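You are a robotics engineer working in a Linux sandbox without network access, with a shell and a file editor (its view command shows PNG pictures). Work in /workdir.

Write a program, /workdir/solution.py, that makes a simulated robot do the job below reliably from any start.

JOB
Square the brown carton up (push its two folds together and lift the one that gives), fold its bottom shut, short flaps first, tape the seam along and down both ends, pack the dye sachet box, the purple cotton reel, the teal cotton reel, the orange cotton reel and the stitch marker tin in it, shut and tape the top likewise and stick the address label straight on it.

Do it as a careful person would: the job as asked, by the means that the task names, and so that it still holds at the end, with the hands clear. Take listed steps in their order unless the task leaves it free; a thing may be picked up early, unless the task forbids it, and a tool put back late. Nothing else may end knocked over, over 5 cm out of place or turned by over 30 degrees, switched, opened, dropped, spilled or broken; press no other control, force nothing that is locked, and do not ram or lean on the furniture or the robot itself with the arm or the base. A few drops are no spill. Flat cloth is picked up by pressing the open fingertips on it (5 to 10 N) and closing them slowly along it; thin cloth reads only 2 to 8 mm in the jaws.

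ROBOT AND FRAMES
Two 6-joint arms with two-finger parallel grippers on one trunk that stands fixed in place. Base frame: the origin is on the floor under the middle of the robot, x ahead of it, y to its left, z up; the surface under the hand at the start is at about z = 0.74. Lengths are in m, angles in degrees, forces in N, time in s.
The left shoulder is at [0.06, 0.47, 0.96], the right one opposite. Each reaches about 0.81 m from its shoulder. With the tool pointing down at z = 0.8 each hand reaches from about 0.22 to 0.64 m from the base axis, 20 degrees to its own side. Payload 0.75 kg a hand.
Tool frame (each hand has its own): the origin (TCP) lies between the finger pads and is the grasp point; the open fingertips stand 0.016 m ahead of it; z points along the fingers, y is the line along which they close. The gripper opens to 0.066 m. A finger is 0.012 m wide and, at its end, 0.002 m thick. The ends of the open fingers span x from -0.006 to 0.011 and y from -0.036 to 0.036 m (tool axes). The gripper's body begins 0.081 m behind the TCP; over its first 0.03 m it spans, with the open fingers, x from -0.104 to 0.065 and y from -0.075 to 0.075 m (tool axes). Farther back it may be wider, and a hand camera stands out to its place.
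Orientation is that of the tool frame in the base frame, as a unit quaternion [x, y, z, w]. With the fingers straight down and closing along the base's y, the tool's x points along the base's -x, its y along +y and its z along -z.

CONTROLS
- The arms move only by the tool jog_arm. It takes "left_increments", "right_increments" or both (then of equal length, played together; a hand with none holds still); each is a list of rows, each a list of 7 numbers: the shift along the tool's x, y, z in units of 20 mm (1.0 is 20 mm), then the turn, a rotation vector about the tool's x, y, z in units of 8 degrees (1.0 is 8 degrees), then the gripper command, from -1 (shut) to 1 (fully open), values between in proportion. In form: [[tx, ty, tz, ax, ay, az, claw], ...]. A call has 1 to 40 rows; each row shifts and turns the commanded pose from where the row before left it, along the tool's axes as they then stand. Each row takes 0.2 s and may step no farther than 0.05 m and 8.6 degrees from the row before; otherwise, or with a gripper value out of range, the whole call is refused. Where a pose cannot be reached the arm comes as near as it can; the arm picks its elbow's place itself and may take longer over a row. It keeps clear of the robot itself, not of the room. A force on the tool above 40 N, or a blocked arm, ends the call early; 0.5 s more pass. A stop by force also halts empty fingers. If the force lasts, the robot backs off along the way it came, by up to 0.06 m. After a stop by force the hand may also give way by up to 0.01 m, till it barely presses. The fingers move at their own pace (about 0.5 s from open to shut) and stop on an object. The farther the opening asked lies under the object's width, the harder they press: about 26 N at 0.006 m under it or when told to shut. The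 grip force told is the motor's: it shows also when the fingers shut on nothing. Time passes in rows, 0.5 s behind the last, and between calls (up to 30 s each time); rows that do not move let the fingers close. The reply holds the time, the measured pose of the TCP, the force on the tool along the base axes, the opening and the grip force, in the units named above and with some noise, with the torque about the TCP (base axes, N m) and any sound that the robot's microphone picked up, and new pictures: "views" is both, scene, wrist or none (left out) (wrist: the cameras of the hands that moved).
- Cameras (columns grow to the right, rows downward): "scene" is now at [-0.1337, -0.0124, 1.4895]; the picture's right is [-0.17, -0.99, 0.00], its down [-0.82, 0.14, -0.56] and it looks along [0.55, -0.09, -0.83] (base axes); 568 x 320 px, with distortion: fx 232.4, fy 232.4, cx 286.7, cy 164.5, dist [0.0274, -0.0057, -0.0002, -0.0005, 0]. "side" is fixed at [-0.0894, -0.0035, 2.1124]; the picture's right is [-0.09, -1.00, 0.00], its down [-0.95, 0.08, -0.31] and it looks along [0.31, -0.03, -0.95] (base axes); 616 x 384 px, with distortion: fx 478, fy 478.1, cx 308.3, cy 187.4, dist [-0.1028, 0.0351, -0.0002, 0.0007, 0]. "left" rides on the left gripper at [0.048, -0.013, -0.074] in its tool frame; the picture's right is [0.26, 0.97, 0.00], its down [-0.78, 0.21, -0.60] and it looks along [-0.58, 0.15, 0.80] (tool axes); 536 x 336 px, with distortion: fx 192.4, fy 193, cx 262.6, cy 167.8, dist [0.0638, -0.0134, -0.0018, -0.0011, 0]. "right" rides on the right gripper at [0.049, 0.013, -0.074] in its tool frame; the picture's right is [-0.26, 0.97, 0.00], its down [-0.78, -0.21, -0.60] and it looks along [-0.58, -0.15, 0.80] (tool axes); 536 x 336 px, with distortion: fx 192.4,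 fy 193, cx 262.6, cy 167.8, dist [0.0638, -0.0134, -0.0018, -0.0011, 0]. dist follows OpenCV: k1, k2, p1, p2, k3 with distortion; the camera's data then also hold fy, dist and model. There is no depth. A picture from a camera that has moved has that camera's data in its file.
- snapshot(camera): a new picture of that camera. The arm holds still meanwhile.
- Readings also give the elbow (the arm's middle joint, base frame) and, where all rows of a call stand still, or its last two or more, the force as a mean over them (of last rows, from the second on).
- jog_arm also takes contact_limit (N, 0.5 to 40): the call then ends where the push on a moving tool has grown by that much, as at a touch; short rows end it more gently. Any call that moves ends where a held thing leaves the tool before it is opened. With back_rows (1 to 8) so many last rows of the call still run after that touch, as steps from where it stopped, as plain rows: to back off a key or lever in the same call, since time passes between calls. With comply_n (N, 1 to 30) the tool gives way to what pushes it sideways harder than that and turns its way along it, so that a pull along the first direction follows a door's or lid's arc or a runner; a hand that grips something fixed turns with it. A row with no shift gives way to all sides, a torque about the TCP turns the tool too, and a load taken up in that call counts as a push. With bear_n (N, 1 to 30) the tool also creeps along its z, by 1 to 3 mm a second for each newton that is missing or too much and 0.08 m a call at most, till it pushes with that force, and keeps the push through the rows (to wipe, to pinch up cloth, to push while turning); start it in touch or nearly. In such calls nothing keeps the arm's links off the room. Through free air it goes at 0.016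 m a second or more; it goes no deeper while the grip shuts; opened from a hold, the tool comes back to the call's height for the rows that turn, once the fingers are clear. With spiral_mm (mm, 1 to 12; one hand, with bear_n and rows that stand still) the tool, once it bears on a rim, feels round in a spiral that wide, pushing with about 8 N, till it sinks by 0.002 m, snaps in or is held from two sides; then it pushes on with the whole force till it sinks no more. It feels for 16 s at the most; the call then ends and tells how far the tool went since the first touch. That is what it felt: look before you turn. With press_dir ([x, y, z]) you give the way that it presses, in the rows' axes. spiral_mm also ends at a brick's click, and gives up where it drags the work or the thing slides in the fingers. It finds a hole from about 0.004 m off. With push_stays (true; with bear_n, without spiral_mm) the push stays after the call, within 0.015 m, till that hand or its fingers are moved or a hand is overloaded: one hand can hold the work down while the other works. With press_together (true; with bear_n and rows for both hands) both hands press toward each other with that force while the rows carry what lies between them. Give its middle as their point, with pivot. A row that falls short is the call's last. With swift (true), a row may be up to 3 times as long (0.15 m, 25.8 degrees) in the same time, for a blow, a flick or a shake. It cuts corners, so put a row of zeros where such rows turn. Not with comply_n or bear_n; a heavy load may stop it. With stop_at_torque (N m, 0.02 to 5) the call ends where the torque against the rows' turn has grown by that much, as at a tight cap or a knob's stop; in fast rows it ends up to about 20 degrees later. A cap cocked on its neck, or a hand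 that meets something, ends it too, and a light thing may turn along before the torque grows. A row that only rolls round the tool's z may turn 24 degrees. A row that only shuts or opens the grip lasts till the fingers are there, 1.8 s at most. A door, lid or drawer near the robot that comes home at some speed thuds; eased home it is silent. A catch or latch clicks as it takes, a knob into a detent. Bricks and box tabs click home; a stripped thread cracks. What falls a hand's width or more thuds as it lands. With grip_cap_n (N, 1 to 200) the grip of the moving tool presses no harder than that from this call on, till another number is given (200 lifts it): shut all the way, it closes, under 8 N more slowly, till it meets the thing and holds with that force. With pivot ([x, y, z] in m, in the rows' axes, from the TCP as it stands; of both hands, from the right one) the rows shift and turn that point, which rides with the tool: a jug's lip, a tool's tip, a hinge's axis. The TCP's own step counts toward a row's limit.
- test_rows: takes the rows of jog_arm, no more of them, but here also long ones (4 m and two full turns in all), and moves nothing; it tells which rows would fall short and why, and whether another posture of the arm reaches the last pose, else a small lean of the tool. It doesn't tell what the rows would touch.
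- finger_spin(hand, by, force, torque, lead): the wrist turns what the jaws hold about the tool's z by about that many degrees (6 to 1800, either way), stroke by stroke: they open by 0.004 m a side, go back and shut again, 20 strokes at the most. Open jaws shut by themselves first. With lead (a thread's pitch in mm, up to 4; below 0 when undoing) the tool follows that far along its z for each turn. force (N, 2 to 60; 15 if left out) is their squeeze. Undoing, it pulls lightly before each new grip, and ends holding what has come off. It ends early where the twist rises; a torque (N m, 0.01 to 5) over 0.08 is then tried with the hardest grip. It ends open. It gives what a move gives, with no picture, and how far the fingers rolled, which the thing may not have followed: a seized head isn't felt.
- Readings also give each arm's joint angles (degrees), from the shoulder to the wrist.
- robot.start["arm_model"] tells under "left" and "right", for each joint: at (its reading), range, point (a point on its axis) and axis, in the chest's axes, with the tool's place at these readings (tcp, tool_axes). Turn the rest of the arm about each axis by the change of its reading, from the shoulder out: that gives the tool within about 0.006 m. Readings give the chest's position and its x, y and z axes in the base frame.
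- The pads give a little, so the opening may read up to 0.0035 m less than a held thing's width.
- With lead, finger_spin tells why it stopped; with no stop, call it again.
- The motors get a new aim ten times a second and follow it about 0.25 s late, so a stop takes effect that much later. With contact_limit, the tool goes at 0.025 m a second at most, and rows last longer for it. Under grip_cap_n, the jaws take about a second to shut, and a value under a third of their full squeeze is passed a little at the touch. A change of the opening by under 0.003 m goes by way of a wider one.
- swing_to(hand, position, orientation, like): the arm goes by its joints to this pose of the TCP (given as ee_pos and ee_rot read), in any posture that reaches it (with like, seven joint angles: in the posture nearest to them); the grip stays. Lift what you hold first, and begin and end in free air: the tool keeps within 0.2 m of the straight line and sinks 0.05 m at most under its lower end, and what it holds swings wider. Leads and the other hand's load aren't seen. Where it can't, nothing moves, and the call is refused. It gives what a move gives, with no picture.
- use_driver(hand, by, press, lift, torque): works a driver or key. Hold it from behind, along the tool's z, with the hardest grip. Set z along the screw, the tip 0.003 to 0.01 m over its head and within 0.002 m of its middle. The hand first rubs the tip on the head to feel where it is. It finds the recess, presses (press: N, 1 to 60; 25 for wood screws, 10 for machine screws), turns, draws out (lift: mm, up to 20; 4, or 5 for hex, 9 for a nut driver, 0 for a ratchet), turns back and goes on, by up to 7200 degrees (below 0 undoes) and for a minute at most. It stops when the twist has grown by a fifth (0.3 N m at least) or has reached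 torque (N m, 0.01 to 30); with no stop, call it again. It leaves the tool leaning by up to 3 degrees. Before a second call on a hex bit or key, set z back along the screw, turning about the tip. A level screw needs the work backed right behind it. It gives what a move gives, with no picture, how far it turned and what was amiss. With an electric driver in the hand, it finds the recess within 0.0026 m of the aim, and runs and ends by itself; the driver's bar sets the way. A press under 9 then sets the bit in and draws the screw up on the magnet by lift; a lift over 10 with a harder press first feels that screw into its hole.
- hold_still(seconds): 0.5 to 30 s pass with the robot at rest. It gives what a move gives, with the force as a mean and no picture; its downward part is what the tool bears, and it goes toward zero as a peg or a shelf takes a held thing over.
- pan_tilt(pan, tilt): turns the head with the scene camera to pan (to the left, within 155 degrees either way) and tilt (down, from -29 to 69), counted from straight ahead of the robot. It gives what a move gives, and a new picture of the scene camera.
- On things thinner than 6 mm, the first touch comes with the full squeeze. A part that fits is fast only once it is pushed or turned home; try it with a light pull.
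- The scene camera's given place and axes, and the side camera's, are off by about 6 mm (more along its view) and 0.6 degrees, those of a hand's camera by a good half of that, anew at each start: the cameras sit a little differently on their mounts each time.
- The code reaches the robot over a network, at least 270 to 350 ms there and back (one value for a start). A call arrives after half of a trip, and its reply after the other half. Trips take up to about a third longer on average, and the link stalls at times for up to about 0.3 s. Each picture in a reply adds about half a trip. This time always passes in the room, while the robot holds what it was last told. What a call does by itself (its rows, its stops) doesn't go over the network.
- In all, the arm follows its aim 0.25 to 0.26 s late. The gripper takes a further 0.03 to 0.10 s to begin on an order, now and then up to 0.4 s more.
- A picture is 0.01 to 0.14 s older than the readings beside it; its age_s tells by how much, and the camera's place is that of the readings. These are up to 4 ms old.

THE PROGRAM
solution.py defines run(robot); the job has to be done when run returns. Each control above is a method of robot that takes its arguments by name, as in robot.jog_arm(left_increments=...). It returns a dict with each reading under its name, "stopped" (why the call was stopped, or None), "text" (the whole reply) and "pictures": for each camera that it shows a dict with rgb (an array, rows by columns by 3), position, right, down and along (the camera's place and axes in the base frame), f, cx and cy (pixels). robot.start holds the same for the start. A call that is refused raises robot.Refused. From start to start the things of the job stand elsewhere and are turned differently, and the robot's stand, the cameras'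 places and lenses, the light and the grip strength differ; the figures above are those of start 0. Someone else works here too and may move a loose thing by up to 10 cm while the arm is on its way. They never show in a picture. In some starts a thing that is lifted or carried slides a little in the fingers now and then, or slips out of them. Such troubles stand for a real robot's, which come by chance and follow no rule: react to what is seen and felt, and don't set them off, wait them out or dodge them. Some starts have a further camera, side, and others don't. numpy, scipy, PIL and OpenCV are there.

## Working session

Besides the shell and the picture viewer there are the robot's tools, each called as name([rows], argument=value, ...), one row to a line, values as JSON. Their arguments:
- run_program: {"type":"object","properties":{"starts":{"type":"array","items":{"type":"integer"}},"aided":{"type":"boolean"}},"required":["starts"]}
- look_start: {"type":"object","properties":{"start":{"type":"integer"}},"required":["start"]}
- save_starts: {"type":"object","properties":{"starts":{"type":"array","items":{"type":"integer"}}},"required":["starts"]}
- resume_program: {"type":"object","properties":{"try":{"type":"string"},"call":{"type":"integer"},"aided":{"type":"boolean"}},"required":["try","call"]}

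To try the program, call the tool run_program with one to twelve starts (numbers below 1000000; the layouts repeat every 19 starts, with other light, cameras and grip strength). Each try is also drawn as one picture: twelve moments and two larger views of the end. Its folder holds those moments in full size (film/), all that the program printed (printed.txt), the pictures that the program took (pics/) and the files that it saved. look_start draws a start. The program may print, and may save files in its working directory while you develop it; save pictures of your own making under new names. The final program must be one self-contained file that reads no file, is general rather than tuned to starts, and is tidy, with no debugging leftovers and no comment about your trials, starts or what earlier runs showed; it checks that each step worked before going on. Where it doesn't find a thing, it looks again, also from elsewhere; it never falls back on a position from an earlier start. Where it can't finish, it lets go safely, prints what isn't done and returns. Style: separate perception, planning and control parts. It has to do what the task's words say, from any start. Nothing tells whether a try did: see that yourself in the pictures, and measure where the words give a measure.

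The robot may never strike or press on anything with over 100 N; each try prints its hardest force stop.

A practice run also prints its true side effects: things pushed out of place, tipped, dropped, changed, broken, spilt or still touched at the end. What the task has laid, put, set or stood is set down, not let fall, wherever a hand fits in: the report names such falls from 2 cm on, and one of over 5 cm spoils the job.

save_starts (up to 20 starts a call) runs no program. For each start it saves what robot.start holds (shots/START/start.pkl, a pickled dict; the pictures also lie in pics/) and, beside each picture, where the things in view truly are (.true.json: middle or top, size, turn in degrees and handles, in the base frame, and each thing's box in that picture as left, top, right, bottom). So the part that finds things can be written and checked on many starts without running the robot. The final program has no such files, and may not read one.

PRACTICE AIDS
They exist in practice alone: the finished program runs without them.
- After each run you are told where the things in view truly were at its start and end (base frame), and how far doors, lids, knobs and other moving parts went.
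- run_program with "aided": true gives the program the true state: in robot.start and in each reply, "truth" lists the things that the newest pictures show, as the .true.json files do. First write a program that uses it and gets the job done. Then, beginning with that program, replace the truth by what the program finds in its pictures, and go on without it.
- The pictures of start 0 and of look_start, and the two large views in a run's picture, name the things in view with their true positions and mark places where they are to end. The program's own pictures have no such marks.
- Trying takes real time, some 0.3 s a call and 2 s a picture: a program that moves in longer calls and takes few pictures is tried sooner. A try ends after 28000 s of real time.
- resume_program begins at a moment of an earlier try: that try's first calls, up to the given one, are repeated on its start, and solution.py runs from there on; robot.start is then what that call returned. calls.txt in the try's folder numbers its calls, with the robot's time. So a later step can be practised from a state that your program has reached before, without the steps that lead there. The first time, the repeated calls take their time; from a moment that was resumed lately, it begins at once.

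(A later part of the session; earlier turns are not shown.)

run_program(starts=[229,230,237,240,246,228,243,238], aided=true)

```text
start 229: the program ran to its end; ended at 817 s after 361 calls; force stops 1, the hardest at 40 N; side effects: none; picture: runs/113_start229/film.png
truly, at the start (base frame, m): brown carton middle [0.309, -0.041, 0.742], turned -99.0 degrees; dye sachet box middle [0.361, 0.315, 0.755], turned 94.0 degrees; brown carton inside top [0.265, -0.034, 0.818], turned -99.0 degrees; purple cotton reel middle [0.276, 0.151, 0.761], turned -111.0 degrees; teal cotton reel middle [0.248, 0.369, 0.761], turned 143.0 degrees; orange cotton reel middle [0.364, 0.137, 0.761], turned 84.0 degrees; stitch marker tin middle [0.268, 0.247, 0.753], turned 105.0 degrees; address label middle [0.476, 0.234, 0.815], turned -94.0 degrees; brown carton left wall middle [0.315, -0.006, 0.748], turned to 2.0 degrees (shut 90.0, open 0.0); brown carton left bottom flap middle [0.231, 0.007, 0.748], turned to 0.0 degrees (shut 90.0, open 0.0); brown carton front bottom flap middle [0.222, -0.028, 0.742], turned to 0.0 degrees (shut 90.0, open 0.0); brown carton left top flap middle [0.399, -0.019, 0.748], turned to 0.0 degrees (shut 90.0, open 0.0); brown carton front top flap middle [0.397, -0.054, 0.742], turned to 0.0 degrees (shut 90.0, open 0.0); label feeder middle [0.502, 0.232, 0.777], turned -94.0 degrees; brown carton back wall middle [0.287, -0.189, 0.751], turned to 178.0 degrees (shut 90.0, open 0.0); brown carton back bottom flap middle [0.199, -0.176, 0.751], turned to 0.0 degrees (shut 90.0, open 0.0)
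truly, at the end (base frame, m): brown carton middle [0.282, -0.158, 0.866], turned -39.0 degrees; dye sachet box middle [0.385, 0.349, 0.755], turned 134.0 degrees; purple cotton reel middle [0.493, 0.354, 0.761], turned -141.0 degrees; teal cotton reel middle [0.248, 0.369, 0.761], turned 143.0 degrees; orange cotton reel middle [0.583, 0.349, 0.761], turned 160.0 degrees; stitch marker tin middle [0.432, 0.422, 0.753], turned 150.0 degrees; address label middle [0.476, 0.234, 0.815], turned -94.0 degrees; red tape gun middle [0.483, -0.446, 0.789], turned 146.0 degrees; brown carton right top flap middle [0.42, -0.172, 0.782], turned to 0.1 degrees (shut 90.0, open 0.0); brown carton right bottom flap middle [0.392, -0.147, 0.904], turned to 103.7 degrees (shut 90.0, open 0.0); leaflet middle [0.647, -0.132, 0.873], turned -90.0 degrees
truly, parts that move: brown carton left wall turns from 90 (shut) to 0 (open) degrees: 2 at the start, 2 to 135 on the way, 87.4 at the end; brown carton left bottom flap turns from 90 (shut) to 0 (open) degrees: 0 at the start, 0 to 172 on the way, 103.6 at the end; brown carton front bottom flap turns from 90 (shut) to 0 (open) degrees: 0 at the start, 0 to 90.7 on the way, 45.9 at the end; brown carton left top flap turns from 90 (shut) to 0 (open) degrees: 0 at the start, 0 to 1.3 on the way, 0.2 at the end; brown carton front top flap turns from 90 (shut) to 0 (open) degrees: 0 at the start, -0.7 to 1.5 on the way, 1.1 at the end; brown carton back wall turns from 90 (shut) to 0 (open) degrees: 178 at the start, 45 to 178 on the way, 92.6 at the end; brown carton back bottom flap turns from 90 (shut) to 0 (open) degrees: 0 at the start, 0 to 90.7 on the way, 46.4 at the end; brown carton back top flap turns from 90 (shut) to 0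 (open) degrees: 0 at the start, 0 to 1.3 on the way, 0 at the end
Trying again: stopped in row 31 (right hand): the force on the tool passed its limit at 40 N (the readings are from after the stop).
Trying again: injected.
The tape gun has slipped from the fingers.
Trying again: the tape gun is not where it was.
Trying again: the tape gun is not where it was.
Trying again: the tape gun is not where it was.
Trying again: the tape gun is not where it was.

start 230: the program ran to its end; ended at 867 s after 379 calls; force stops 2, the hardest at 49 N; side effects: yarn gun is still touched; picture: runs/113_start230/film.png
truly, at the start (base frame, m): brown carton middle [0.374, -0.109, 0.742], turned -90.0 degrees; dye sachet box middle [0.275, 0.239, 0.755], turned -164.0 degrees; brown carton inside top [0.329, -0.109, 0.818], turned -90.0 degrees; purple cotton reel middle [0.298, 0.109, 0.761], turned 97.0 degrees; teal cotton reel middle [0.398, 0.306, 0.761], turned -82.0 degrees; orange cotton reel middle [0.381, 0.105, 0.761], turned -106.0 degrees; stitch marker tin middle [0.467, 0.058, 0.753], turned 30.0 degrees; address label middle [0.462, 0.18, 0.815], turned -90.0 degrees; label feeder middle [0.488, 0.18, 0.777], turned -90.0 degrees; brown carton left wall middle [0.374, -0.074, 0.748], turned to 2.0 degrees (shut 90.0, open 0.0); brown carton left bottom flap middle [0.289, -0.074, 0.748], turned to 0.0 degrees (shut 90.0, open 0.0); brown carton front bottom flap middle [0.285, -0.109, 0.742], turned to 0.0 degrees (shut 90.0, open 0.0); brown carton left top flap middle [0.459, -0.073, 0.748], turned to 0.0 degrees (shut 90.0, open 0.0); brown carton back wall middle [0.375, -0.259, 0.751], turned to 178.0 degrees (shut 90.0, open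 0.0); brown carton back bottom flap middle [0.286, -0.259, 0.751], turned to 0.0 degrees (shut 90.0, open 0.0); brown carton front top flap middle [0.463, -0.108, 0.742], turned to 0.0 degrees (shut 90.0, open 0.0)
truly, at the end (base frame, m): brown carton middle [0.297, -0.165, 0.866], turned -41.0 degrees; dye sachet box middle [0.275, 0.239, 0.755], turned -164.0 degrees; purple cotton reel middle [0.479, 0.3, 0.761], turned 52.0 degrees; teal cotton reel middle [0.398, 0.306, 0.761], turned -82.0 degrees; orange cotton reel middle [0.314, 0.359, 0.761], turned -166.0 degrees; stitch marker tin middle [0.373, 0.208, 0.753], turned 105.0 degrees; address label middle [0.462, 0.18, 0.815], turned -90.0 degrees; red tape gun middle [0.37, -0.587, 0.786], turned 30.0 degrees
truly, parts that move: brown carton left wall turns from 90 (shut) to 0 (open) degrees: 2 at the start, 2 to 135 on the way, 87.4 at the end; brown carton left bottom flap turns from 90 (shut) to 0 (open) degrees: 0 at the start, 0 to 172 on the way, 103.5 at the end; brown carton front bottom flap turns from 90 (shut) to 0 (open) degrees: 0 at the start, 0 to 90.1 on the way, 45.2 at the end; brown carton left top flap turns from 90 (shut) to 0 (open) degrees: 0 at the start, 0 to 0 on the way, 0 at the end; brown carton back wall turns from 90 (shut) to 0 (open) degrees: 178 at the start, 45 to 178 on the way, 92.6 at the end; brown carton back bottom flap turns from 90 (shut) to 0 (open) degrees: 0 at the start, 0 to 90.7 on the way, 47.3 at the end; brown carton front top flap turns from 90 (shut) to 0 (open) degrees: 0 at the start, 0 to 1.8 on the way, 1.3 at the end; brown carton back top flap turns from 90 (shut) to 0 (open) degrees: 0 at the start, 0 to 1.3 on the way, 0.4 at the end
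Trying again: injected.
The tape gun has slipped from the fingers.
Trying again: the tape gun is not where it was.
Trying again: injected.
The tape gun has slipped from the fingers.
Trying again: the tape gun is not where it was.
Trying again: injected.
The tape gun has slipped from the fingers.
Trying again: the tape gun is not where it was.
Trying again: the tape gun is not where it was.
Trying again: stopped in row 5 (right hand): the force on the tool passed its limit at 49 N (the readings are from after the stop).
Trying again: the tape gun is not where it was.

start 237: the program ran to its end; ended at 607 s after 253 calls; force stops 0; side effects: none; picture: runs/113_start237/film.png
truly, at the start (base frame, m): dye sachet box middle [0.258, 0.37, 0.755], turned -95.0 degrees; brown carton inside top [0.297, -0.045, 0.818], turned -90.0 degrees; purple cotton reel middle [0.348, 0.229, 0.761], turned -4.0 degrees; teal cotton reel middle [0.403, 0.117, 0.761], turned 169.0 degrees; orange cotton reel middle [0.293, 0.116, 0.761], turned 87.0 degrees; stitch marker tin middle [0.363, 0.39, 0.753], turned 113.0 degrees; address label middle [0.462, 0.23, 0.815], turned -90.0 degrees; brown carton left wall middle [0.342, -0.01, 0.748], turned to 2.0 degrees (shut 90.0, open 0.0); brown carton left top flap middle [0.427, -0.01, 0.748], turned to 0.0 degrees (shut 90.0, open 0.0); brown carton left bottom flap middle [0.257, -0.01, 0.748], turned to 0.0 degrees (shut 90.0, open 0.0); brown carton front top flap middle [0.431, -0.045, 0.742], turned to 0.0 degrees (shut 90.0, open 0.0); brown carton front bottom flap middle [0.253, -0.045, 0.742], turned to 0.0 degrees (shut 90.0, open 0.0); brown carton back wall middle [0.342, -0.195, 0.751],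 turned to 178.0 degrees (shut 90.0, open 0.0); brown carton back top flap middle [0.431, -0.195, 0.751], turned to 0.0 degrees (shut 90.0, open 0.0); brown carton back bottom flap middle [0.253, -0.195, 0.751], turned to 0.0 degrees (shut 90.0, open 0.0); label feeder middle [0.488, 0.23, 0.777], turned -90.0 degrees
truly, at the end (base frame, m): brown carton middle [0.29, -0.162, 0.866], turned -38.0 degrees; dye sachet box middle [0.258, 0.37, 0.755], turned -95.0 degrees; brown carton inside top [0.338, -0.102, 0.911], turned -38.0 degrees; purple cotton reel middle [0.449, 0.35, 0.761], turned -50.0 degrees; teal cotton reel middle [0.539, 0.351, 0.761], turned 169.0 degrees; orange cotton reel middle [0.374, 0.306, 0.761], turned 132.0 degrees; stitch marker tin middle [0.363, 0.39, 0.753], turned 113.0 degrees; address label middle [0.462, 0.23, 0.815], turned -90.0 degrees; red tape gun middle [0.416, -0.511, 0.789], turned 97.0 degrees; brown carton left bottom flap middle [0.281, -0.059, 0.904], turned to 104.0 degrees (shut 90.0, open 0.0); brown carton back bottom flap middle [0.373, -0.068, 0.943], turned to 46.5 degrees (shut 90.0, open 0.0); brown carton left wall middle [0.253, -0.035, 0.866], turned to 87.4 degrees (shut 90.0, open 0.0); brown carton front bottom flap middle [0.307, -0.141, 0.944], turned to 45.8 degrees (shut 90.0, open 0.0); brown carton back wall middle [0.391, -0.046, 0.866], turned to 92.6 degrees (shut 90.0, open 0.0); brown carton right bottom flap middle [0.4, -0.149, 0.904], turned to 104.0 degrees (shut 90.0, open 0.0); brown carton left top flap middle [0.253, -0.035, 0.782], turned to -0.0 degrees (shut 90.0, open 0.0)
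truly, parts that move: brown carton left wall turns from 90 (shut) to 0 (open) degrees: 2 at the start, 2 to 135 on the way, 87.4 at the end; brown carton left top flap turns from 90 (shut) to 0 (open) degrees: 0 at the start, 0 to 0 on the way, -0 at the end; brown carton left bottom flap turns from 90 (shut) to 0 (open) degrees: 0 at the start, 0 to 172 on the way, 104 at the end; brown carton front top flap turns from 90 (shut) to 0 (open) degrees: 0 at the start, -0.5 to 0.5 on the way, 0.5 at the end; brown carton front bottom flap turns from 90 (shut) to 0 (open) degrees: 0 at the start, 0 to 90.7 on the way, 45.8 at the end; brown carton back wall turns from 90 (shut) to 0 (open) degrees: 178 at the start, 45 to 178 on the way, 92.6 at the end; brown carton back top flap turns from 90 (shut) to 0 (open) degrees: 0 at the start, 0 to 1.4 on the way, 1 at the end; brown carton back bottom flap turns from 90 (shut) to 0 (open) degrees: 0 at the start, 0 to 90.7 on the way, 46.5 at the end
Trying again: injected.
The tape gun has slipped from the fingers.
Trying again: the tape gun is not where it was.
Trying again: the tape gun is not where it was.
Trying again: the tape gun is not where it was.
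Trying again: the tape gun is not where it was.

start 240: the program ran to its end; ended at 489 s after 231 calls; force stops 0; side effects: yarn gun is still touched; picture: runs/113_start240/film.png
truly, at the start (base frame, m): brown carton middle [0.35, -0.147, 0.742], turned -78.0 degrees; dye sachet box middle [0.258, 0.274, 0.755], turned 161.0 degrees; brown carton inside top [0.306, -0.156, 0.818], turned -78.0 degrees; purple cotton reel middle [0.383, 0.226, 0.761], turned -56.0 degrees; teal cotton reel middle [0.248, 0.042, 0.761], turned -80.0 degrees; orange cotton reel middle [0.39, 0.015, 0.761], turned 96.0 degrees; stitch marker tin middle [0.363, 0.102, 0.753], turned -30.0 degrees; address label middle [0.484, 0.084, 0.815], turned -96.0 degrees; label feeder middle [0.51, 0.081, 0.777], turned -96.0 degrees; brown carton left wall middle [0.343, -0.113, 0.748], turned to 2.0 degrees (shut 90.0, open 0.0); brown carton left bottom flap middle [0.26, -0.13, 0.748], turned to 0.0 degrees (shut 90.0, open 0.0); brown carton front bottom flap middle [0.263, -0.165, 0.742], turned to 0.0 degrees (shut 90.0, open 0.0); brown carton left top flap middle [0.426, -0.096, 0.748], turned to 0.0 degrees (shut 90.0, open 0.0); brown carton front top flap middle [0.437, -0.129, 0.742], turned to 0.0 degrees (shut 90.0, open 0.0); brown carton back wall middle [0.38, -0.294, 0.751], turned to 178.0 degrees (shut 90.0, open 0.0); brown carton back bottom flap middle [0.293, -0.312, 0.751], turned to 0.0 degrees (shut 90.0, open 0.0)
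truly, at the end (base frame, m): brown carton middle [0.282, -0.141, 0.866], turned -44.0 degrees; dye sachet box middle [0.258, 0.274, 0.755], turned 161.0 degrees; brown carton inside top [0.336, -0.086, 0.911], turned -44.0 degrees; purple cotton reel middle [0.383, 0.226, 0.761], turned -56.0 degrees; teal cotton reel middle [0.459, 0.208, 0.761], turned 40.0 degrees; orange cotton reel middle [0.384, 0.312, 0.761], turned 171.0 degrees; stitch marker tin middle [0.461, 0.297, 0.753], turned -60.0 degrees; address label middle [0.484, 0.084, 0.815], turned -96.0 degrees; red tape gun middle [0.367, -0.544, 0.845], turned 2.0 degrees; brown carton back bottom flap middle [0.374, -0.055, 0.943], turned to 47.3 degrees (shut 90.0, open 0.0); brown carton left bottom flap middle [0.283, -0.037, 0.904], turned to 103.6 degrees (shut 90.0, open 0.0); brown carton front bottom flap middle [0.302, -0.121, 0.944], turned to 46.0 degrees (shut 90.0, open 0.0); brown carton left wall middle [0.258, -0.01, 0.866], turned to 87.4 degrees (shut 90.0, open 0.0); brown carton back wall middle [0.394, -0.035, 0.866], turned to 92.6 degrees (shut 90.0, open 0.0); brown carton right bottom flap middle [0.393, -0.139, 0.904], turned to 103.6 degrees (shut 90.0, open 0.0); brown carton left top flap middle [0.258, -0.011, 0.782], turned to 1.2 degrees (shut 90.0, open 0.0)
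truly, parts that move: brown carton left wall turns from 90 (shut) to 0 (open) degrees: 2 at the start, 2 to 135 on the way, 87.4 at the end; brown carton left bottom flap turns from 90 (shut) to 0 (open) degrees: 0 at the start, 0 to 172 on the way, 103.6 at the end; brown carton front bottom flap turns from 90 (shut) to 0 (open) degrees: 0 at the start, -1.4 to 90.7 on the way, 46 at the end; brown carton left top flap turns from 90 (shut) to 0 (open) degrees: 0 at the start, 0 to 1.3 on the way, 1.2 at the end; brown carton front top flap turns from 90 (shut) to 0 (open) degrees: 0 at the start, -0.7 to 0.1 on the way, -0.7 at the end; brown carton back wall turns from 90 (shut) to 0 (open) degrees: 178 at the start, 45 to 178 on the way, 92.6 at the end; brown carton back bottom flap turns from 90 (shut) to 0 (open) degrees: 0 at the start, 0 to 90.7 on the way, 47.3 at the end; brown carton back top flap turns from 90 (shut) to 0 (open) degrees: 0 at the start, 0 to 1.6 on the way, 1.6 at the end
Trying again: a pose was out of reach.
Trying again: a pose was out of reach.
Trying again: a pose was out of reach.
Trying again: a pose was out of reach.
Trying again: a pose was out of reach.

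start 246: the program ran to its end; ended at 630 s after 282 calls; force stops 0; side effects: none; picture: runs/113_start246/film.png
truly, at the start (base frame, m): brown carton middle [0.314, -0.103, 0.742], turned -99.0 degrees; dye sachet box middle [0.238, 0.268, 0.755], turned -109.0 degrees; brown carton inside top [0.27, -0.096, 0.818], turned -99.0 degrees; purple cotton reel middle [0.237, 0.088, 0.761], turned -87.0 degrees; teal cotton reel middle [0.388, 0.237, 0.761], turned 24.0 degrees; orange cotton reel middle [0.377, 0.098, 0.761], turned 18.0 degrees; stitch marker tin middle [0.265, 0.168, 0.753], turned -7.0 degrees; address label middle [0.526, 0.14, 0.815], turned -89.0 degrees; label feeder middle [0.552, 0.141, 0.777], turned -89.0 degrees; brown carton left wall middle [0.32, -0.068, 0.748], turned to 2.0 degrees (shut 90.0, open 0.0); brown carton left bottom flap middle [0.236, -0.055, 0.748], turned to 0.0 degrees (shut 90.0, open 0.0); brown carton front bottom flap middle [0.226, -0.089, 0.742], turned to 0.0 degrees (shut 90.0, open 0.0); brown carton left top flap middle [0.403, -0.082, 0.748], turned to 0.0 degrees (shut 90.0, open 0.0); brown carton front top flap middle [0.402, -0.117, 0.742], turned to 0.0 degrees (shut 90.0, open 0.0); brown carton back wall middle [0.29, -0.251, 0.751], turned to 178.0 degrees (shut 90.0, open 0.0); brown carton back bottom flap middle [0.202, -0.236, 0.751], turned to 0.0 degrees (shut 90.0, open 0.0)
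truly, at the end (base frame, m): brown carton middle [0.283, -0.144, 0.866], turned -43.0 degrees; dye sachet box middle [0.242, 0.191, 0.755], turned -110.0 degrees; purple cotton reel middle [0.375, 0.327, 0.761], turned -117.0 degrees; teal cotton reel middle [0.388, 0.237, 0.761], turned 24.0 degrees; orange cotton reel middle [0.48, 0.254, 0.761], turned 18.0 degrees; stitch marker tin middle [0.294, 0.359, 0.753], turned -36.0 degrees; address label middle [0.526, 0.14, 0.815], turned -89.0 degrees; red tape gun middle [0.532, -0.436, 0.79], turned -166.0 degrees
truly, parts that move: brown carton left wall turns from 90 (shut) to 0 (open) degrees: 2 at the start, 2 to 135 on the way, 87.4 at the end; brown carton left bottom flap turns from 90 (shut) to 0 (open) degrees: 0 at the start, 0 to 172 on the way, 103.8 at the end; brown carton front bottom flap turns from 90 (shut) to 0 (open) degrees: 0 at the start, 0 to 88 on the way, 44.2 at the end; brown carton left top flap turns from 90 (shut) to 0 (open) degrees: 0 at the start, 0 to 0 on the way, 0 at the end; brown carton front top flap turns from 90 (shut) to 0 (open) degrees: 0 at the start, -0.3 to 1.8 on the way, 1.8 at the end; brown carton back wall turns from 90 (shut) to 0 (open) degrees: 178 at the start, 45 to 178 on the way, 92.6 at the end; brown carton back bottom flap turns from 90 (shut) to 0 (open) degrees: 0 at the start, 0 to 90.7 on the way, 46.7 at the end; brown carton back top flap turns from 90 (shut) to 0 (open) degrees: 0 at the start, 0 to 1.1 on the way, 0.2 at the end
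Trying again: the dye sachet box is not where it was.
Trying again: injected.
The tape gun has slipped from the fingers.
Trying again: the tape gun is not where it was.
Trying again: the fingers did not close on the tape gun.

start 228: the program ran to its end; ended at 661 s after 291 calls; force stops 0; side effects: none; picture: runs/113_start228/film.png
truly, at the start (base frame, m): brown carton middle [0.423, -0.14, 0.742], turned -93.0 degrees; dye sachet box middle [0.375, 0.277, 0.755], turned 152.0 degrees; brown carton inside top [0.378, -0.138, 0.818], turned -93.0 degrees; purple cotton reel middle [0.33, 0.113, 0.761], turned -58.0 degrees; teal cotton reel middle [0.291, 0.198, 0.761], turned 88.0 degrees; orange cotton reel middle [0.391, 0.032, 0.761], turned 100.0 degrees; stitch marker tin middle [0.533, 0.047, 0.753], turned 99.0 degrees; address label middle [0.478, 0.156, 0.815], turned -92.0 degrees; brown carton left bottom flap middle [0.34, -0.1, 0.748], turned to 0.0 degrees (shut 90.0, open 0.0); brown carton front bottom flap middle [0.334, -0.135, 0.742], turned to 0.0 degrees (shut 90.0, open 0.0); brown carton left wall middle [0.425, -0.105, 0.748], turned to 2.0 degrees (shut 90.0, open 0.0); brown carton back bottom flap middle [0.326, -0.285, 0.751], turned to 0.0 degrees (shut 90.0, open 0.0); brown carton back wall middle [0.415, -0.29, 0.751], turned to 178.0 degrees (shut 90.0, open 0.0); brown carton left top flap middle [0.51, -0.11, 0.748], turned to 0.0 degrees (shut 90.0, open 0.0); brown carton front top flap middle [0.512, -0.145, 0.742], turned to 0.0 degrees (shut 90.0, open 0.0); brown carton back top flap middle [0.503, -0.295, 0.751], turned to 0.0 degrees (shut 90.0, open 0.0)
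truly, at the end (base frame, m): brown carton middle [0.292, -0.164, 0.866], turned -37.0 degrees; dye sachet box middle [0.375, 0.277, 0.755], turned 152.0 degrees; purple cotton reel middle [0.388, 0.176, 0.761], turned -10.0 degrees; teal cotton reel middle [0.291, 0.198, 0.761], turned 88.0 degrees; orange cotton reel middle [0.476, 0.282, 0.761], turned 55.0 degrees; stitch marker tin middle [0.567, 0.284, 0.753], turned 70.0 degrees; address label middle [0.478, 0.156, 0.815], turned -92.0 degrees; red tape gun middle [0.458, -0.478, 0.789], turned 117.0 degrees; brown carton back bottom flap middle [0.374, -0.067, 0.944], turned to 45.9 degrees (shut 90.0, open 0.0); brown carton left bottom flap middle [0.281, -0.061, 0.904], turned to 103.3 degrees (shut 90.0, open 0.0); brown carton left wall middle [0.252, -0.037, 0.866], turned to 87.4 degrees (shut 90.0, open 0.0); brown carton front bottom flap middle [0.309, -0.143, 0.944], turned to 44.6 degrees (shut 90.0, open 0.0); brown carton back wall middle [0.39, -0.046, 0.866], turned to 92.6 degrees (shut 90.0, open 0.0); brown carton right bottom flap middle [0.402, -0.149, 0.904], turned to 103.4 degrees (shut 90.0, open 0.0); brown carton left top flap middle [0.252, -0.037, 0.782], turned to 0.0 degrees (shut 90.0, open 0.0); brown carton back top flap middle [0.39, -0.046, 0.778], turned to 0.1 degrees (shut 90.0, open 0.0)
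truly, parts that move: brown carton left bottom flap turns from 90 (shut) to 0 (open) degrees: 0 at the start, 0 to 172 on the way, 103.3 at the end; brown carton front bottom flap turns from 90 (shut) to 0 (open) degrees: 0 at the start, -1.1 to 89.5 on the way, 44.6 at the end; brown carton left wall turns from 90 (shut) to 0 (open) degrees: 2 at the start, 2 to 135 on the way, 87.4 at the end; brown carton back bottom flap turns from 90 (shut) to 0 (open) degrees: 0 at the start, -1.2 to 90.7 on the way, 45.9 at the end; brown carton back wall turns from 90 (shut) to 0 (open) degrees: 178 at the start, 45 to 178 on the way, 92.6 at the end; brown carton left top flap turns from 90 (shut) to 0 (open) degrees: 0 at the start, 0 to 0 on the way, 0 at the end; brown carton front top flap turns from 90 (shut) to 0 (open) degrees: 0 at the start, -0.3 to 1.5 on the way, 1.5 at the end; brown carton back top flap turns from 90 (shut) to 0 (open) degrees: 0 at the start, 0 to 1.4 on the way, 0.1 at the end
Trying again: injected.
The tape gun has slipped from the fingers.
Trying again: the tape gun is not where it was.
Trying again: the tape gun is not where it was.
Trying again: the tape gun is not where it was.
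Trying again: the tape gun is not where it was.

start 243: the program ran to its end; ended at 562 s after 234 calls; force stops 0; side effects: none; picture: runs/113_start243/film.png
truly, at the start (base frame, m): brown carton middle [0.442, -0.045, 0.742], turned -90.0 degrees; dye sachet box middle [0.449, 0.183, 0.755], turned 10.0 degrees; brown carton inside top [0.397, -0.045, 0.818], turned -90.0 degrees; purple cotton reel middle [0.362, 0.306, 0.761], turned -159.0 degrees; teal cotton reel middle [0.337, 0.23, 0.761], turned -80.0 degrees; orange cotton reel middle [0.479, 0.308, 0.761], turned -128.0 degrees; stitch marker tin middle [0.38, 0.399, 0.753], turned 77.0 degrees; address label middle [0.562, 0.23, 0.815], turned -90.0 degrees; brown carton left bottom flap middle [0.357, -0.01, 0.748], turned to 0.0 degrees (shut 90.0, open 0.0); brown carton front bottom flap middle [0.353, -0.045, 0.742], turned to 0.0 degrees (shut 90.0, open 0.0); brown carton left wall middle [0.442, -0.01, 0.748], turned to 2.0 degrees (shut 90.0, open 0.0); brown carton left top flap middle [0.527, -0.01, 0.748], turned to 0.0 degrees (shut 90.0, open 0.0); brown carton back bottom flap middle [0.353, -0.195, 0.751], turned to 0.0 degrees (shut 90.0, open 0.0); brown carton front top flap middle [0.531, -0.045, 0.742], turned to 0.0 degrees (shut 90.0, open 0.0); brown carton back wall middle [0.442, -0.195, 0.751], turned to 178.0 degrees (shut 90.0, open 0.0); brown carton back top flap middle [0.531, -0.195, 0.751], turned to 0.0 degrees (shut 90.0, open 0.0)
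truly, at the end (base frame, m): brown carton middle [0.319, -0.149, 0.866], turned -36.0 degrees; dye sachet box middle [0.305, 0.41, 0.755], turned -90.0 degrees; brown carton inside top [0.363, -0.087, 0.911], turned -36.0 degrees; purple cotton reel middle [0.362, 0.306, 0.761], turned -159.0 degrees; teal cotton reel middle [0.337, 0.23, 0.761], turned -80.0 degrees; orange cotton reel middle [0.479, 0.308, 0.761], turned -128.0 degrees; stitch marker tin middle [0.38, 0.399, 0.753], turned 77.0 degrees; address label middle [0.562, 0.23, 0.815], turned -90.0 degrees; red tape gun middle [0.468, -0.468, 0.789], turned 111.0 degrees; brown carton back bottom flap middle [0.397, -0.051, 0.944], turned to 46.3 degrees (shut 90.0, open 0.0); brown carton left bottom flap middle [0.304, -0.047, 0.904], turned to 103.8 degrees (shut 90.0, open 0.0); brown carton left wall middle [0.275, -0.024, 0.866], turned to 87.4 degrees (shut 90.0, open 0.0); brown carton front bottom flap middle [0.334, -0.127, 0.944], turned to 45.8 degrees (shut 90.0, open 0.0); brown carton back wall middle [0.413, -0.028, 0.866], turned to 92.6 degrees (shut 90.0, open 0.0); brown carton right bottom flap middle [0.428, -0.131, 0.904], turned to 103.9 degrees (shut 90.0, open 0.0); brown carton left top flap middle [0.275, -0.024, 0.782], turned to 0.3 degrees (shut 90.0, open 0.0)
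truly, parts that move: brown carton left bottom flap turns from 90 (shut) to 0 (open) degrees: 0 at the start, 0 to 172 on the way, 103.8 at the end; brown carton front bottom flap turns from 90 (shut) to 0 (open) degrees: 0 at the start, -1.5 to 90.7 on the way, 45.8 at the end; brown carton left wall turns from 90 (shut) to 0 (open) degrees: 2 at the start, 2 to 135 on the way, 87.4 at the end; brown carton left top flap turns from 90 (shut) to 0 (open) degrees: 0 at the start, 0 to 0.3 on the way, 0.3 at the end; brown carton back bottom flap turns from 90 (shut) to 0 (open) degrees: 0 at the start, -1.5 to 90.7 on the way, 46.3 at the end; brown carton front top flap turns from 90 (shut) to 0 (open) degrees: 0 at the start, -0.2 to 0.9 on the way, 0.9 at the end; brown carton back wall turns from 90 (shut) to 0 (open) degrees: 178 at the start, 45 to 178 on the way, 92.6 at the end; brown carton back top flap turns from 90 (shut) to 0 (open) degrees: 0 at the start, 0 to 2 on the way, 2 at the end
Trying again: injected.
The tape gun has slipped from the fingers.
Trying again: the tape gun is not where it was.
Trying again: the tape gun is not where it was.
Trying again: the tape gun is not where it was.
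Trying again: the tape gun is not where it was.

start 238: the program ran to its end; ended at 638 s after 275 calls; force stops 0; side effects: none; picture: runs/113_start238/film.png
truly, at the start (base frame, m): brown carton middle [0.392, -0.195, 0.742], turned -90.0 degrees; dye sachet box middle [0.415, 0.146, 0.755], turned -175.0 degrees; brown carton inside top [0.347, -0.195, 0.818], turned -90.0 degrees; purple cotton reel middle [0.404, 0.007, 0.761], turned 70.0 degrees; teal cotton reel middle [0.302, 0.127, 0.761], turned -179.0 degrees; orange cotton reel middle [0.474, 0.215, 0.761], turned 111.0 degrees; stitch marker tin middle [0.329, 0.013, 0.753], turned 103.0 degrees; address label middle [0.512, 0.08, 0.815], turned -90.0 degrees; brown carton left wall middle [0.392, -0.16, 0.748], turned to 2.0 degrees (shut 90.0, open 0.0); brown carton left bottom flap middle [0.307, -0.16, 0.748], turned to 0.0 degrees (shut 90.0, open 0.0); brown carton left top flap middle [0.477, -0.16, 0.748], turned to 0.0 degrees (shut 90.0, open 0.0); brown carton front bottom flap middle [0.303, -0.195, 0.742], turned to 0.0 degrees (shut 90.0, open 0.0); brown carton front top flap middle [0.481, -0.195, 0.742], turned to 0.0 degrees (shut 90.0, open 0.0); brown carton back wall middle [0.392, -0.345, 0.751], turned to 178.0 degrees (shut 90.0, open 0.0); brown carton back bottom flap middle [0.303, -0.345, 0.751], turned to 0.0 degrees (shut 90.0, open 0.0); brown carton back top flap middle [0.481, -0.345, 0.751], turned to 0.0 degrees (shut 90.0, open 0.0)
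truly, at the end (base frame, m): brown carton middle [0.31, -0.147, 0.866], turned -38.0 degrees; dye sachet box middle [0.38, 0.198, 0.755], turned 93.0 degrees; brown carton inside top [0.357, -0.086, 0.911], turned -38.0 degrees; purple cotton reel middle [0.544, 0.2, 0.761], turned -35.0 degrees; teal cotton reel middle [0.595, 0.28, 0.761], turned -134.0 degrees; orange cotton reel middle [0.474, 0.215, 0.761], turned 111.0 degrees; stitch marker tin middle [0.293, 0.201, 0.753], turned 119.0 degrees; address label middle [0.512, 0.08, 0.815], turned -90.0 degrees; red tape gun middle [0.491, -0.503, 0.789], turned 130.0 degrees; leaflet middle [0.691, -0.27, 0.873], turned -90.0 degrees; brown carton right top flap middle [0.448, -0.157, 0.782], turned to -0.0 degrees (shut 90.0, open 0.0); brown carton right bottom flap middle [0.42, -0.133, 0.904], turned to 103.8 degrees (shut 90.0, open 0.0)
truly, parts that move: brown carton left wall turns from 90 (shut) to 0 (open) degrees: 2 at the start, 2 to 135 on the way, 87.4 at the end; brown carton left bottom flap turns from 90 (shut) to 0 (open) degrees: 0 at the start, 0 to 172 on the way, 103.8 at the end; brown carton left top flap turns from 90 (shut) to 0 (open) degrees: 0 at the start, 0 to 0 on the way, 0 at the end; brown carton front bottom flap turns from 90 (shut) to 0 (open) degrees: 0 at the start, -1.4 to 90.7 on the way, 46.1 at the end; brown carton front top flap turns from 90 (shut) to 0 (open) degrees: 0 at the start, -1.6 to 0.2 on the way, 0.2 at the end; brown carton back wall turns from 90 (shut) to 0 (open) degrees: 178 at the start, 45 to 178 on the way, 92.6 at the end; brown carton back bottom flap turns from 90 (shut) to 0 (open) degrees: 0 at the start, 0 to 90.7 on the way, 46.3 at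 the end; brown carton back top flap turns from 90 (shut) to 0 (open) degrees: 0 at the start, 0 to 1.4 on the way, 0.7 at the end
Trying again: injected.
The tape gun has slipped from the fingers.
Trying again: the tape gun is not where it was.
Trying again: the tape gun is not where it was.
Trying again: the tape gun is not where it was.
Trying again: the tape gun is not where it was.
```

```bash
cd /workdir; for d in runs/113*; do echo $d; grep -h "DROP\|AFTER\|LIFTED\|>> roller\|Trying\|   @\|rise\|fall \|EXC" $d/log.txt | grep -v "injected\|drop:" | cut -c1-150 | sed 's/np.float64//g; s/PRINT Trying again/TRY/'; done
```

```text
runs/113_start228
LIFTED 0.0216
   >> roller [ 124 -141   19] believed [ 119 -159   32] lean 0 []
DROP 0 0.21 [ 0.41 -0.43  1.15] None
TRY: the tape gun is not where it was.
   @ return_gun:2558 take_gun:2511 sight:2239
TRY: the tape gun is not where it was.
   @ return_gun:2558 take_gun:2511 sight:2239
TRY: the tape gun is not where it was.
   @ return_gun:2558 take_gun:2511 sight:2239
TRY: the tape gun is not where it was.
   @ return_gun:2558 take_gun:2511 sight:2239
EXC Failure the tape gun is not where it was @ persist:2104 return_gun:2558 take_gun:2511 sight:2239
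runs/113_start229
TRY: stopped in row 31 (right hand): the force on the tool passed its limit at 40 N (the readings are from after the stop).
   @ erect:2453 square:2428 move:1954
LIFTED 0.0215
   >> roller [ 111 -174   24] believed [ 119 -162   29] lean 0 []
DROP 0 0.02 [ 0.36 -0.33  1.15] None
TRY: the tape gun is not where it was.
   @ return_gun:2558 take_gun:2511 sight:2239
TRY: the tape gun is not where it was.
   @ return_gun:2561 lay_gun_anew:2534 sight:2239
TRY: the tape gun is not where it was.
   @ return_gun:2561 lay_gun_anew:2534 sight:2239
TRY: the tape gun is not where it was.
   @ return_gun:2561 lay_gun_anew:2534 sight:2239
EXC Failure the tape gun is not where it was @ persist:2104 return_gun:2561 lay_gun_anew:2534 sight:2239
runs/113_start230
LIFTED 0.0218
   >> roller [ 120 -168   23] believed [ 117 -159   31] lean 0 []
DROP 0 0.2 [ 0.39 -0.42  1.1 ] None
TRY: the tape gun is not where it was.
   @ return_gun:2558 take_gun:2511 sight:2239
AFTER ([0.371, -0.508, 0.769], 10.0, 0) home [ 0.368 -0.504] 10
LIFTED 0.0218
   >> roller [ 122 -145   16] believed [ 119 -160   32] lean 0 ['thud']
DROP 1 0.37 [ 0.39 -0.48  1.07] None
TRY: the tape gun is not where it was.
   @ return_gun:2558 take_gun:2511 sight:2239
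AFTER ([0.369, -0.507, 0.769], 9.0, 0) home [ 0.368 -0.504] 10
LIFTED 0.0216
   >> roller [ 120 -173   26] believed [ 118 -160   35] lean -0 ['thud', 'thud']
DROP 2 1 [ 0.32 -0.53  0.88] ([0.365, -0.58, 0.786], 33.0, 90)
TRY: the tape gun is not where it was.
   @ return_gun:2561 lay_gun_anew:2534 sight:2239
TRY: the tape gun is not where it was.
   @ return_gun:2561 lay_gun_anew:2534 sight:2239
      rise (-0.132, 0, 0, 0.5) 1.5
      fall [ 0.38 -0.5 ] -50 15
TRY: stopped in row 5 (right hand): the force on the tool passed its limit at 49 N (the readings are from after the stop).
   @ return_gun:2561 lay_gun_anew:2537 touch:1986
TRY: the tape gun is not where it was.
   @ return_gun:2561 lay_gun_anew:2534 sight:2239
      rise (-0.132, 0, 0, 0.5) 1.5
      fall [ 0.38 -0.5 ] -50 15
EXC Failure stopped in row 5 (right hand): the force on the tool passed its limit at 49 N (the readings are from after the stop) @ persist:2104 return
runs/113_start237
LIFTED 0.0218
   >> roller [ 121 -172   22] believed [ 119 -162   30] lean 0 []
DROP 0 0.3 [ 0.39 -0.44  1.09] None
TRY: the tape gun is not where it was.
   @ return_gun:2558 take_gun:2511 sight:2239
TRY: the tape gun is not where it was.
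   @ return_gun:2558 take_gun:2511 sight:2239
TRY: the tape gun is not where it was.
   @ return_gun:2558 take_gun:2511 sight:2239
TRY: the tape gun is not where it was.
   @ return_gun:2558 take_gun:2511 sight:2239
EXC Failure the tape gun is not where it was @ persist:2104 return_gun:2558 take_gun:2511 sight:2239
runs/113_start238
LIFTED 0.0216
   >> roller [ 119 -173   28] believed [ 119 -161   31] lean -0 []
DROP 0 0.1 [ 0.39 -0.34  1.07] None
TRY: the tape gun is not where it was.
   @ return_gun:2561 lay_gun_anew:2534 sight:2239
TRY: the tape gun is not where it was.
   @ return_gun:2561 lay_gun_anew:2534 sight:2239
TRY: the tape gun is not where it was.
   @ return_gun:2561 lay_gun_anew:2534 sight:2239
TRY: the tape gun is not where it was.
   @ return_gun:2561 lay_gun_anew:2534 sight:2239
EXC Failure the tape gun is not where it was @ persist:2104 return_gun:2561 lay_gun_anew:2534 sight:2239
runs/113_start240
TRY: a pose was out of reach.
TRY: a pose was out of reach.
   @ let_go:2146 put_back:2302 set_down:2292
TRY: a pose was out of reach.
   @ let_go:2146 put_back:2302 set_down:2292
TRY: a pose was out of reach.
   @ let_go:2146 put_back:2302 set_down:2292
TRY: a pose was out of reach.
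   @ let_go:2146 put_back:2302 set_down:2292
EXC Failure a pose was out of reach @ persist:2102 let_go:2146 put_back:2302 set_down:2292 move:1954 _play:2039 _recover:2051
runs/113_start243
LIFTED 0.0217
   >> roller [ 119 -158   29] believed [ 116 -160   31] lean -1 []
DROP 0 0.17 [ 0.44 -0.38  1.12] None
TRY: the tape gun is not where it was.
   @ return_gun:2561 lay_gun_anew:2534 sight:2239
TRY: the tape gun is not where it was.
   @ return_gun:2558 take_gun:2511 sight:2239
TRY: the tape gun is not where it was.
   @ return_gun:2558 take_gun:2511 sight:2239
TRY: the tape gun is not where it was.
   @ return_gun:2558 take_gun:2511 sight:2239
EXC Failure the tape gun is not where it was @ persist:2104 return_gun:2558 take_gun:2511 sight:2239
runs/113_start246
TRY: the dye sachet box is not where it was.
   @ make_room:2375 pick:2325 sight:2239
LIFTED 0.0216
   >> roller [ 120 -169   22] believed [ 119 -156   32] lean 0 []
DROP 0 0.01 [ 0.35 -0.32  1.14] None
TRY: the tape gun is not where it was.
   @ return_gun:2561 lay_gun_anew:2534 sight:2239
      rise (-0.132, 180, -15, 0.0) 0.61
      fall [ 0.38 -0.54] -50 15
TRY: the fingers did not close on the tape gun.
   @ return_gun:2561 lay_gun_anew:2542
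AFTER ([0.532, -0.436, 0.79], -166.0, 90) home [ 0.375 -0.554] 15
```

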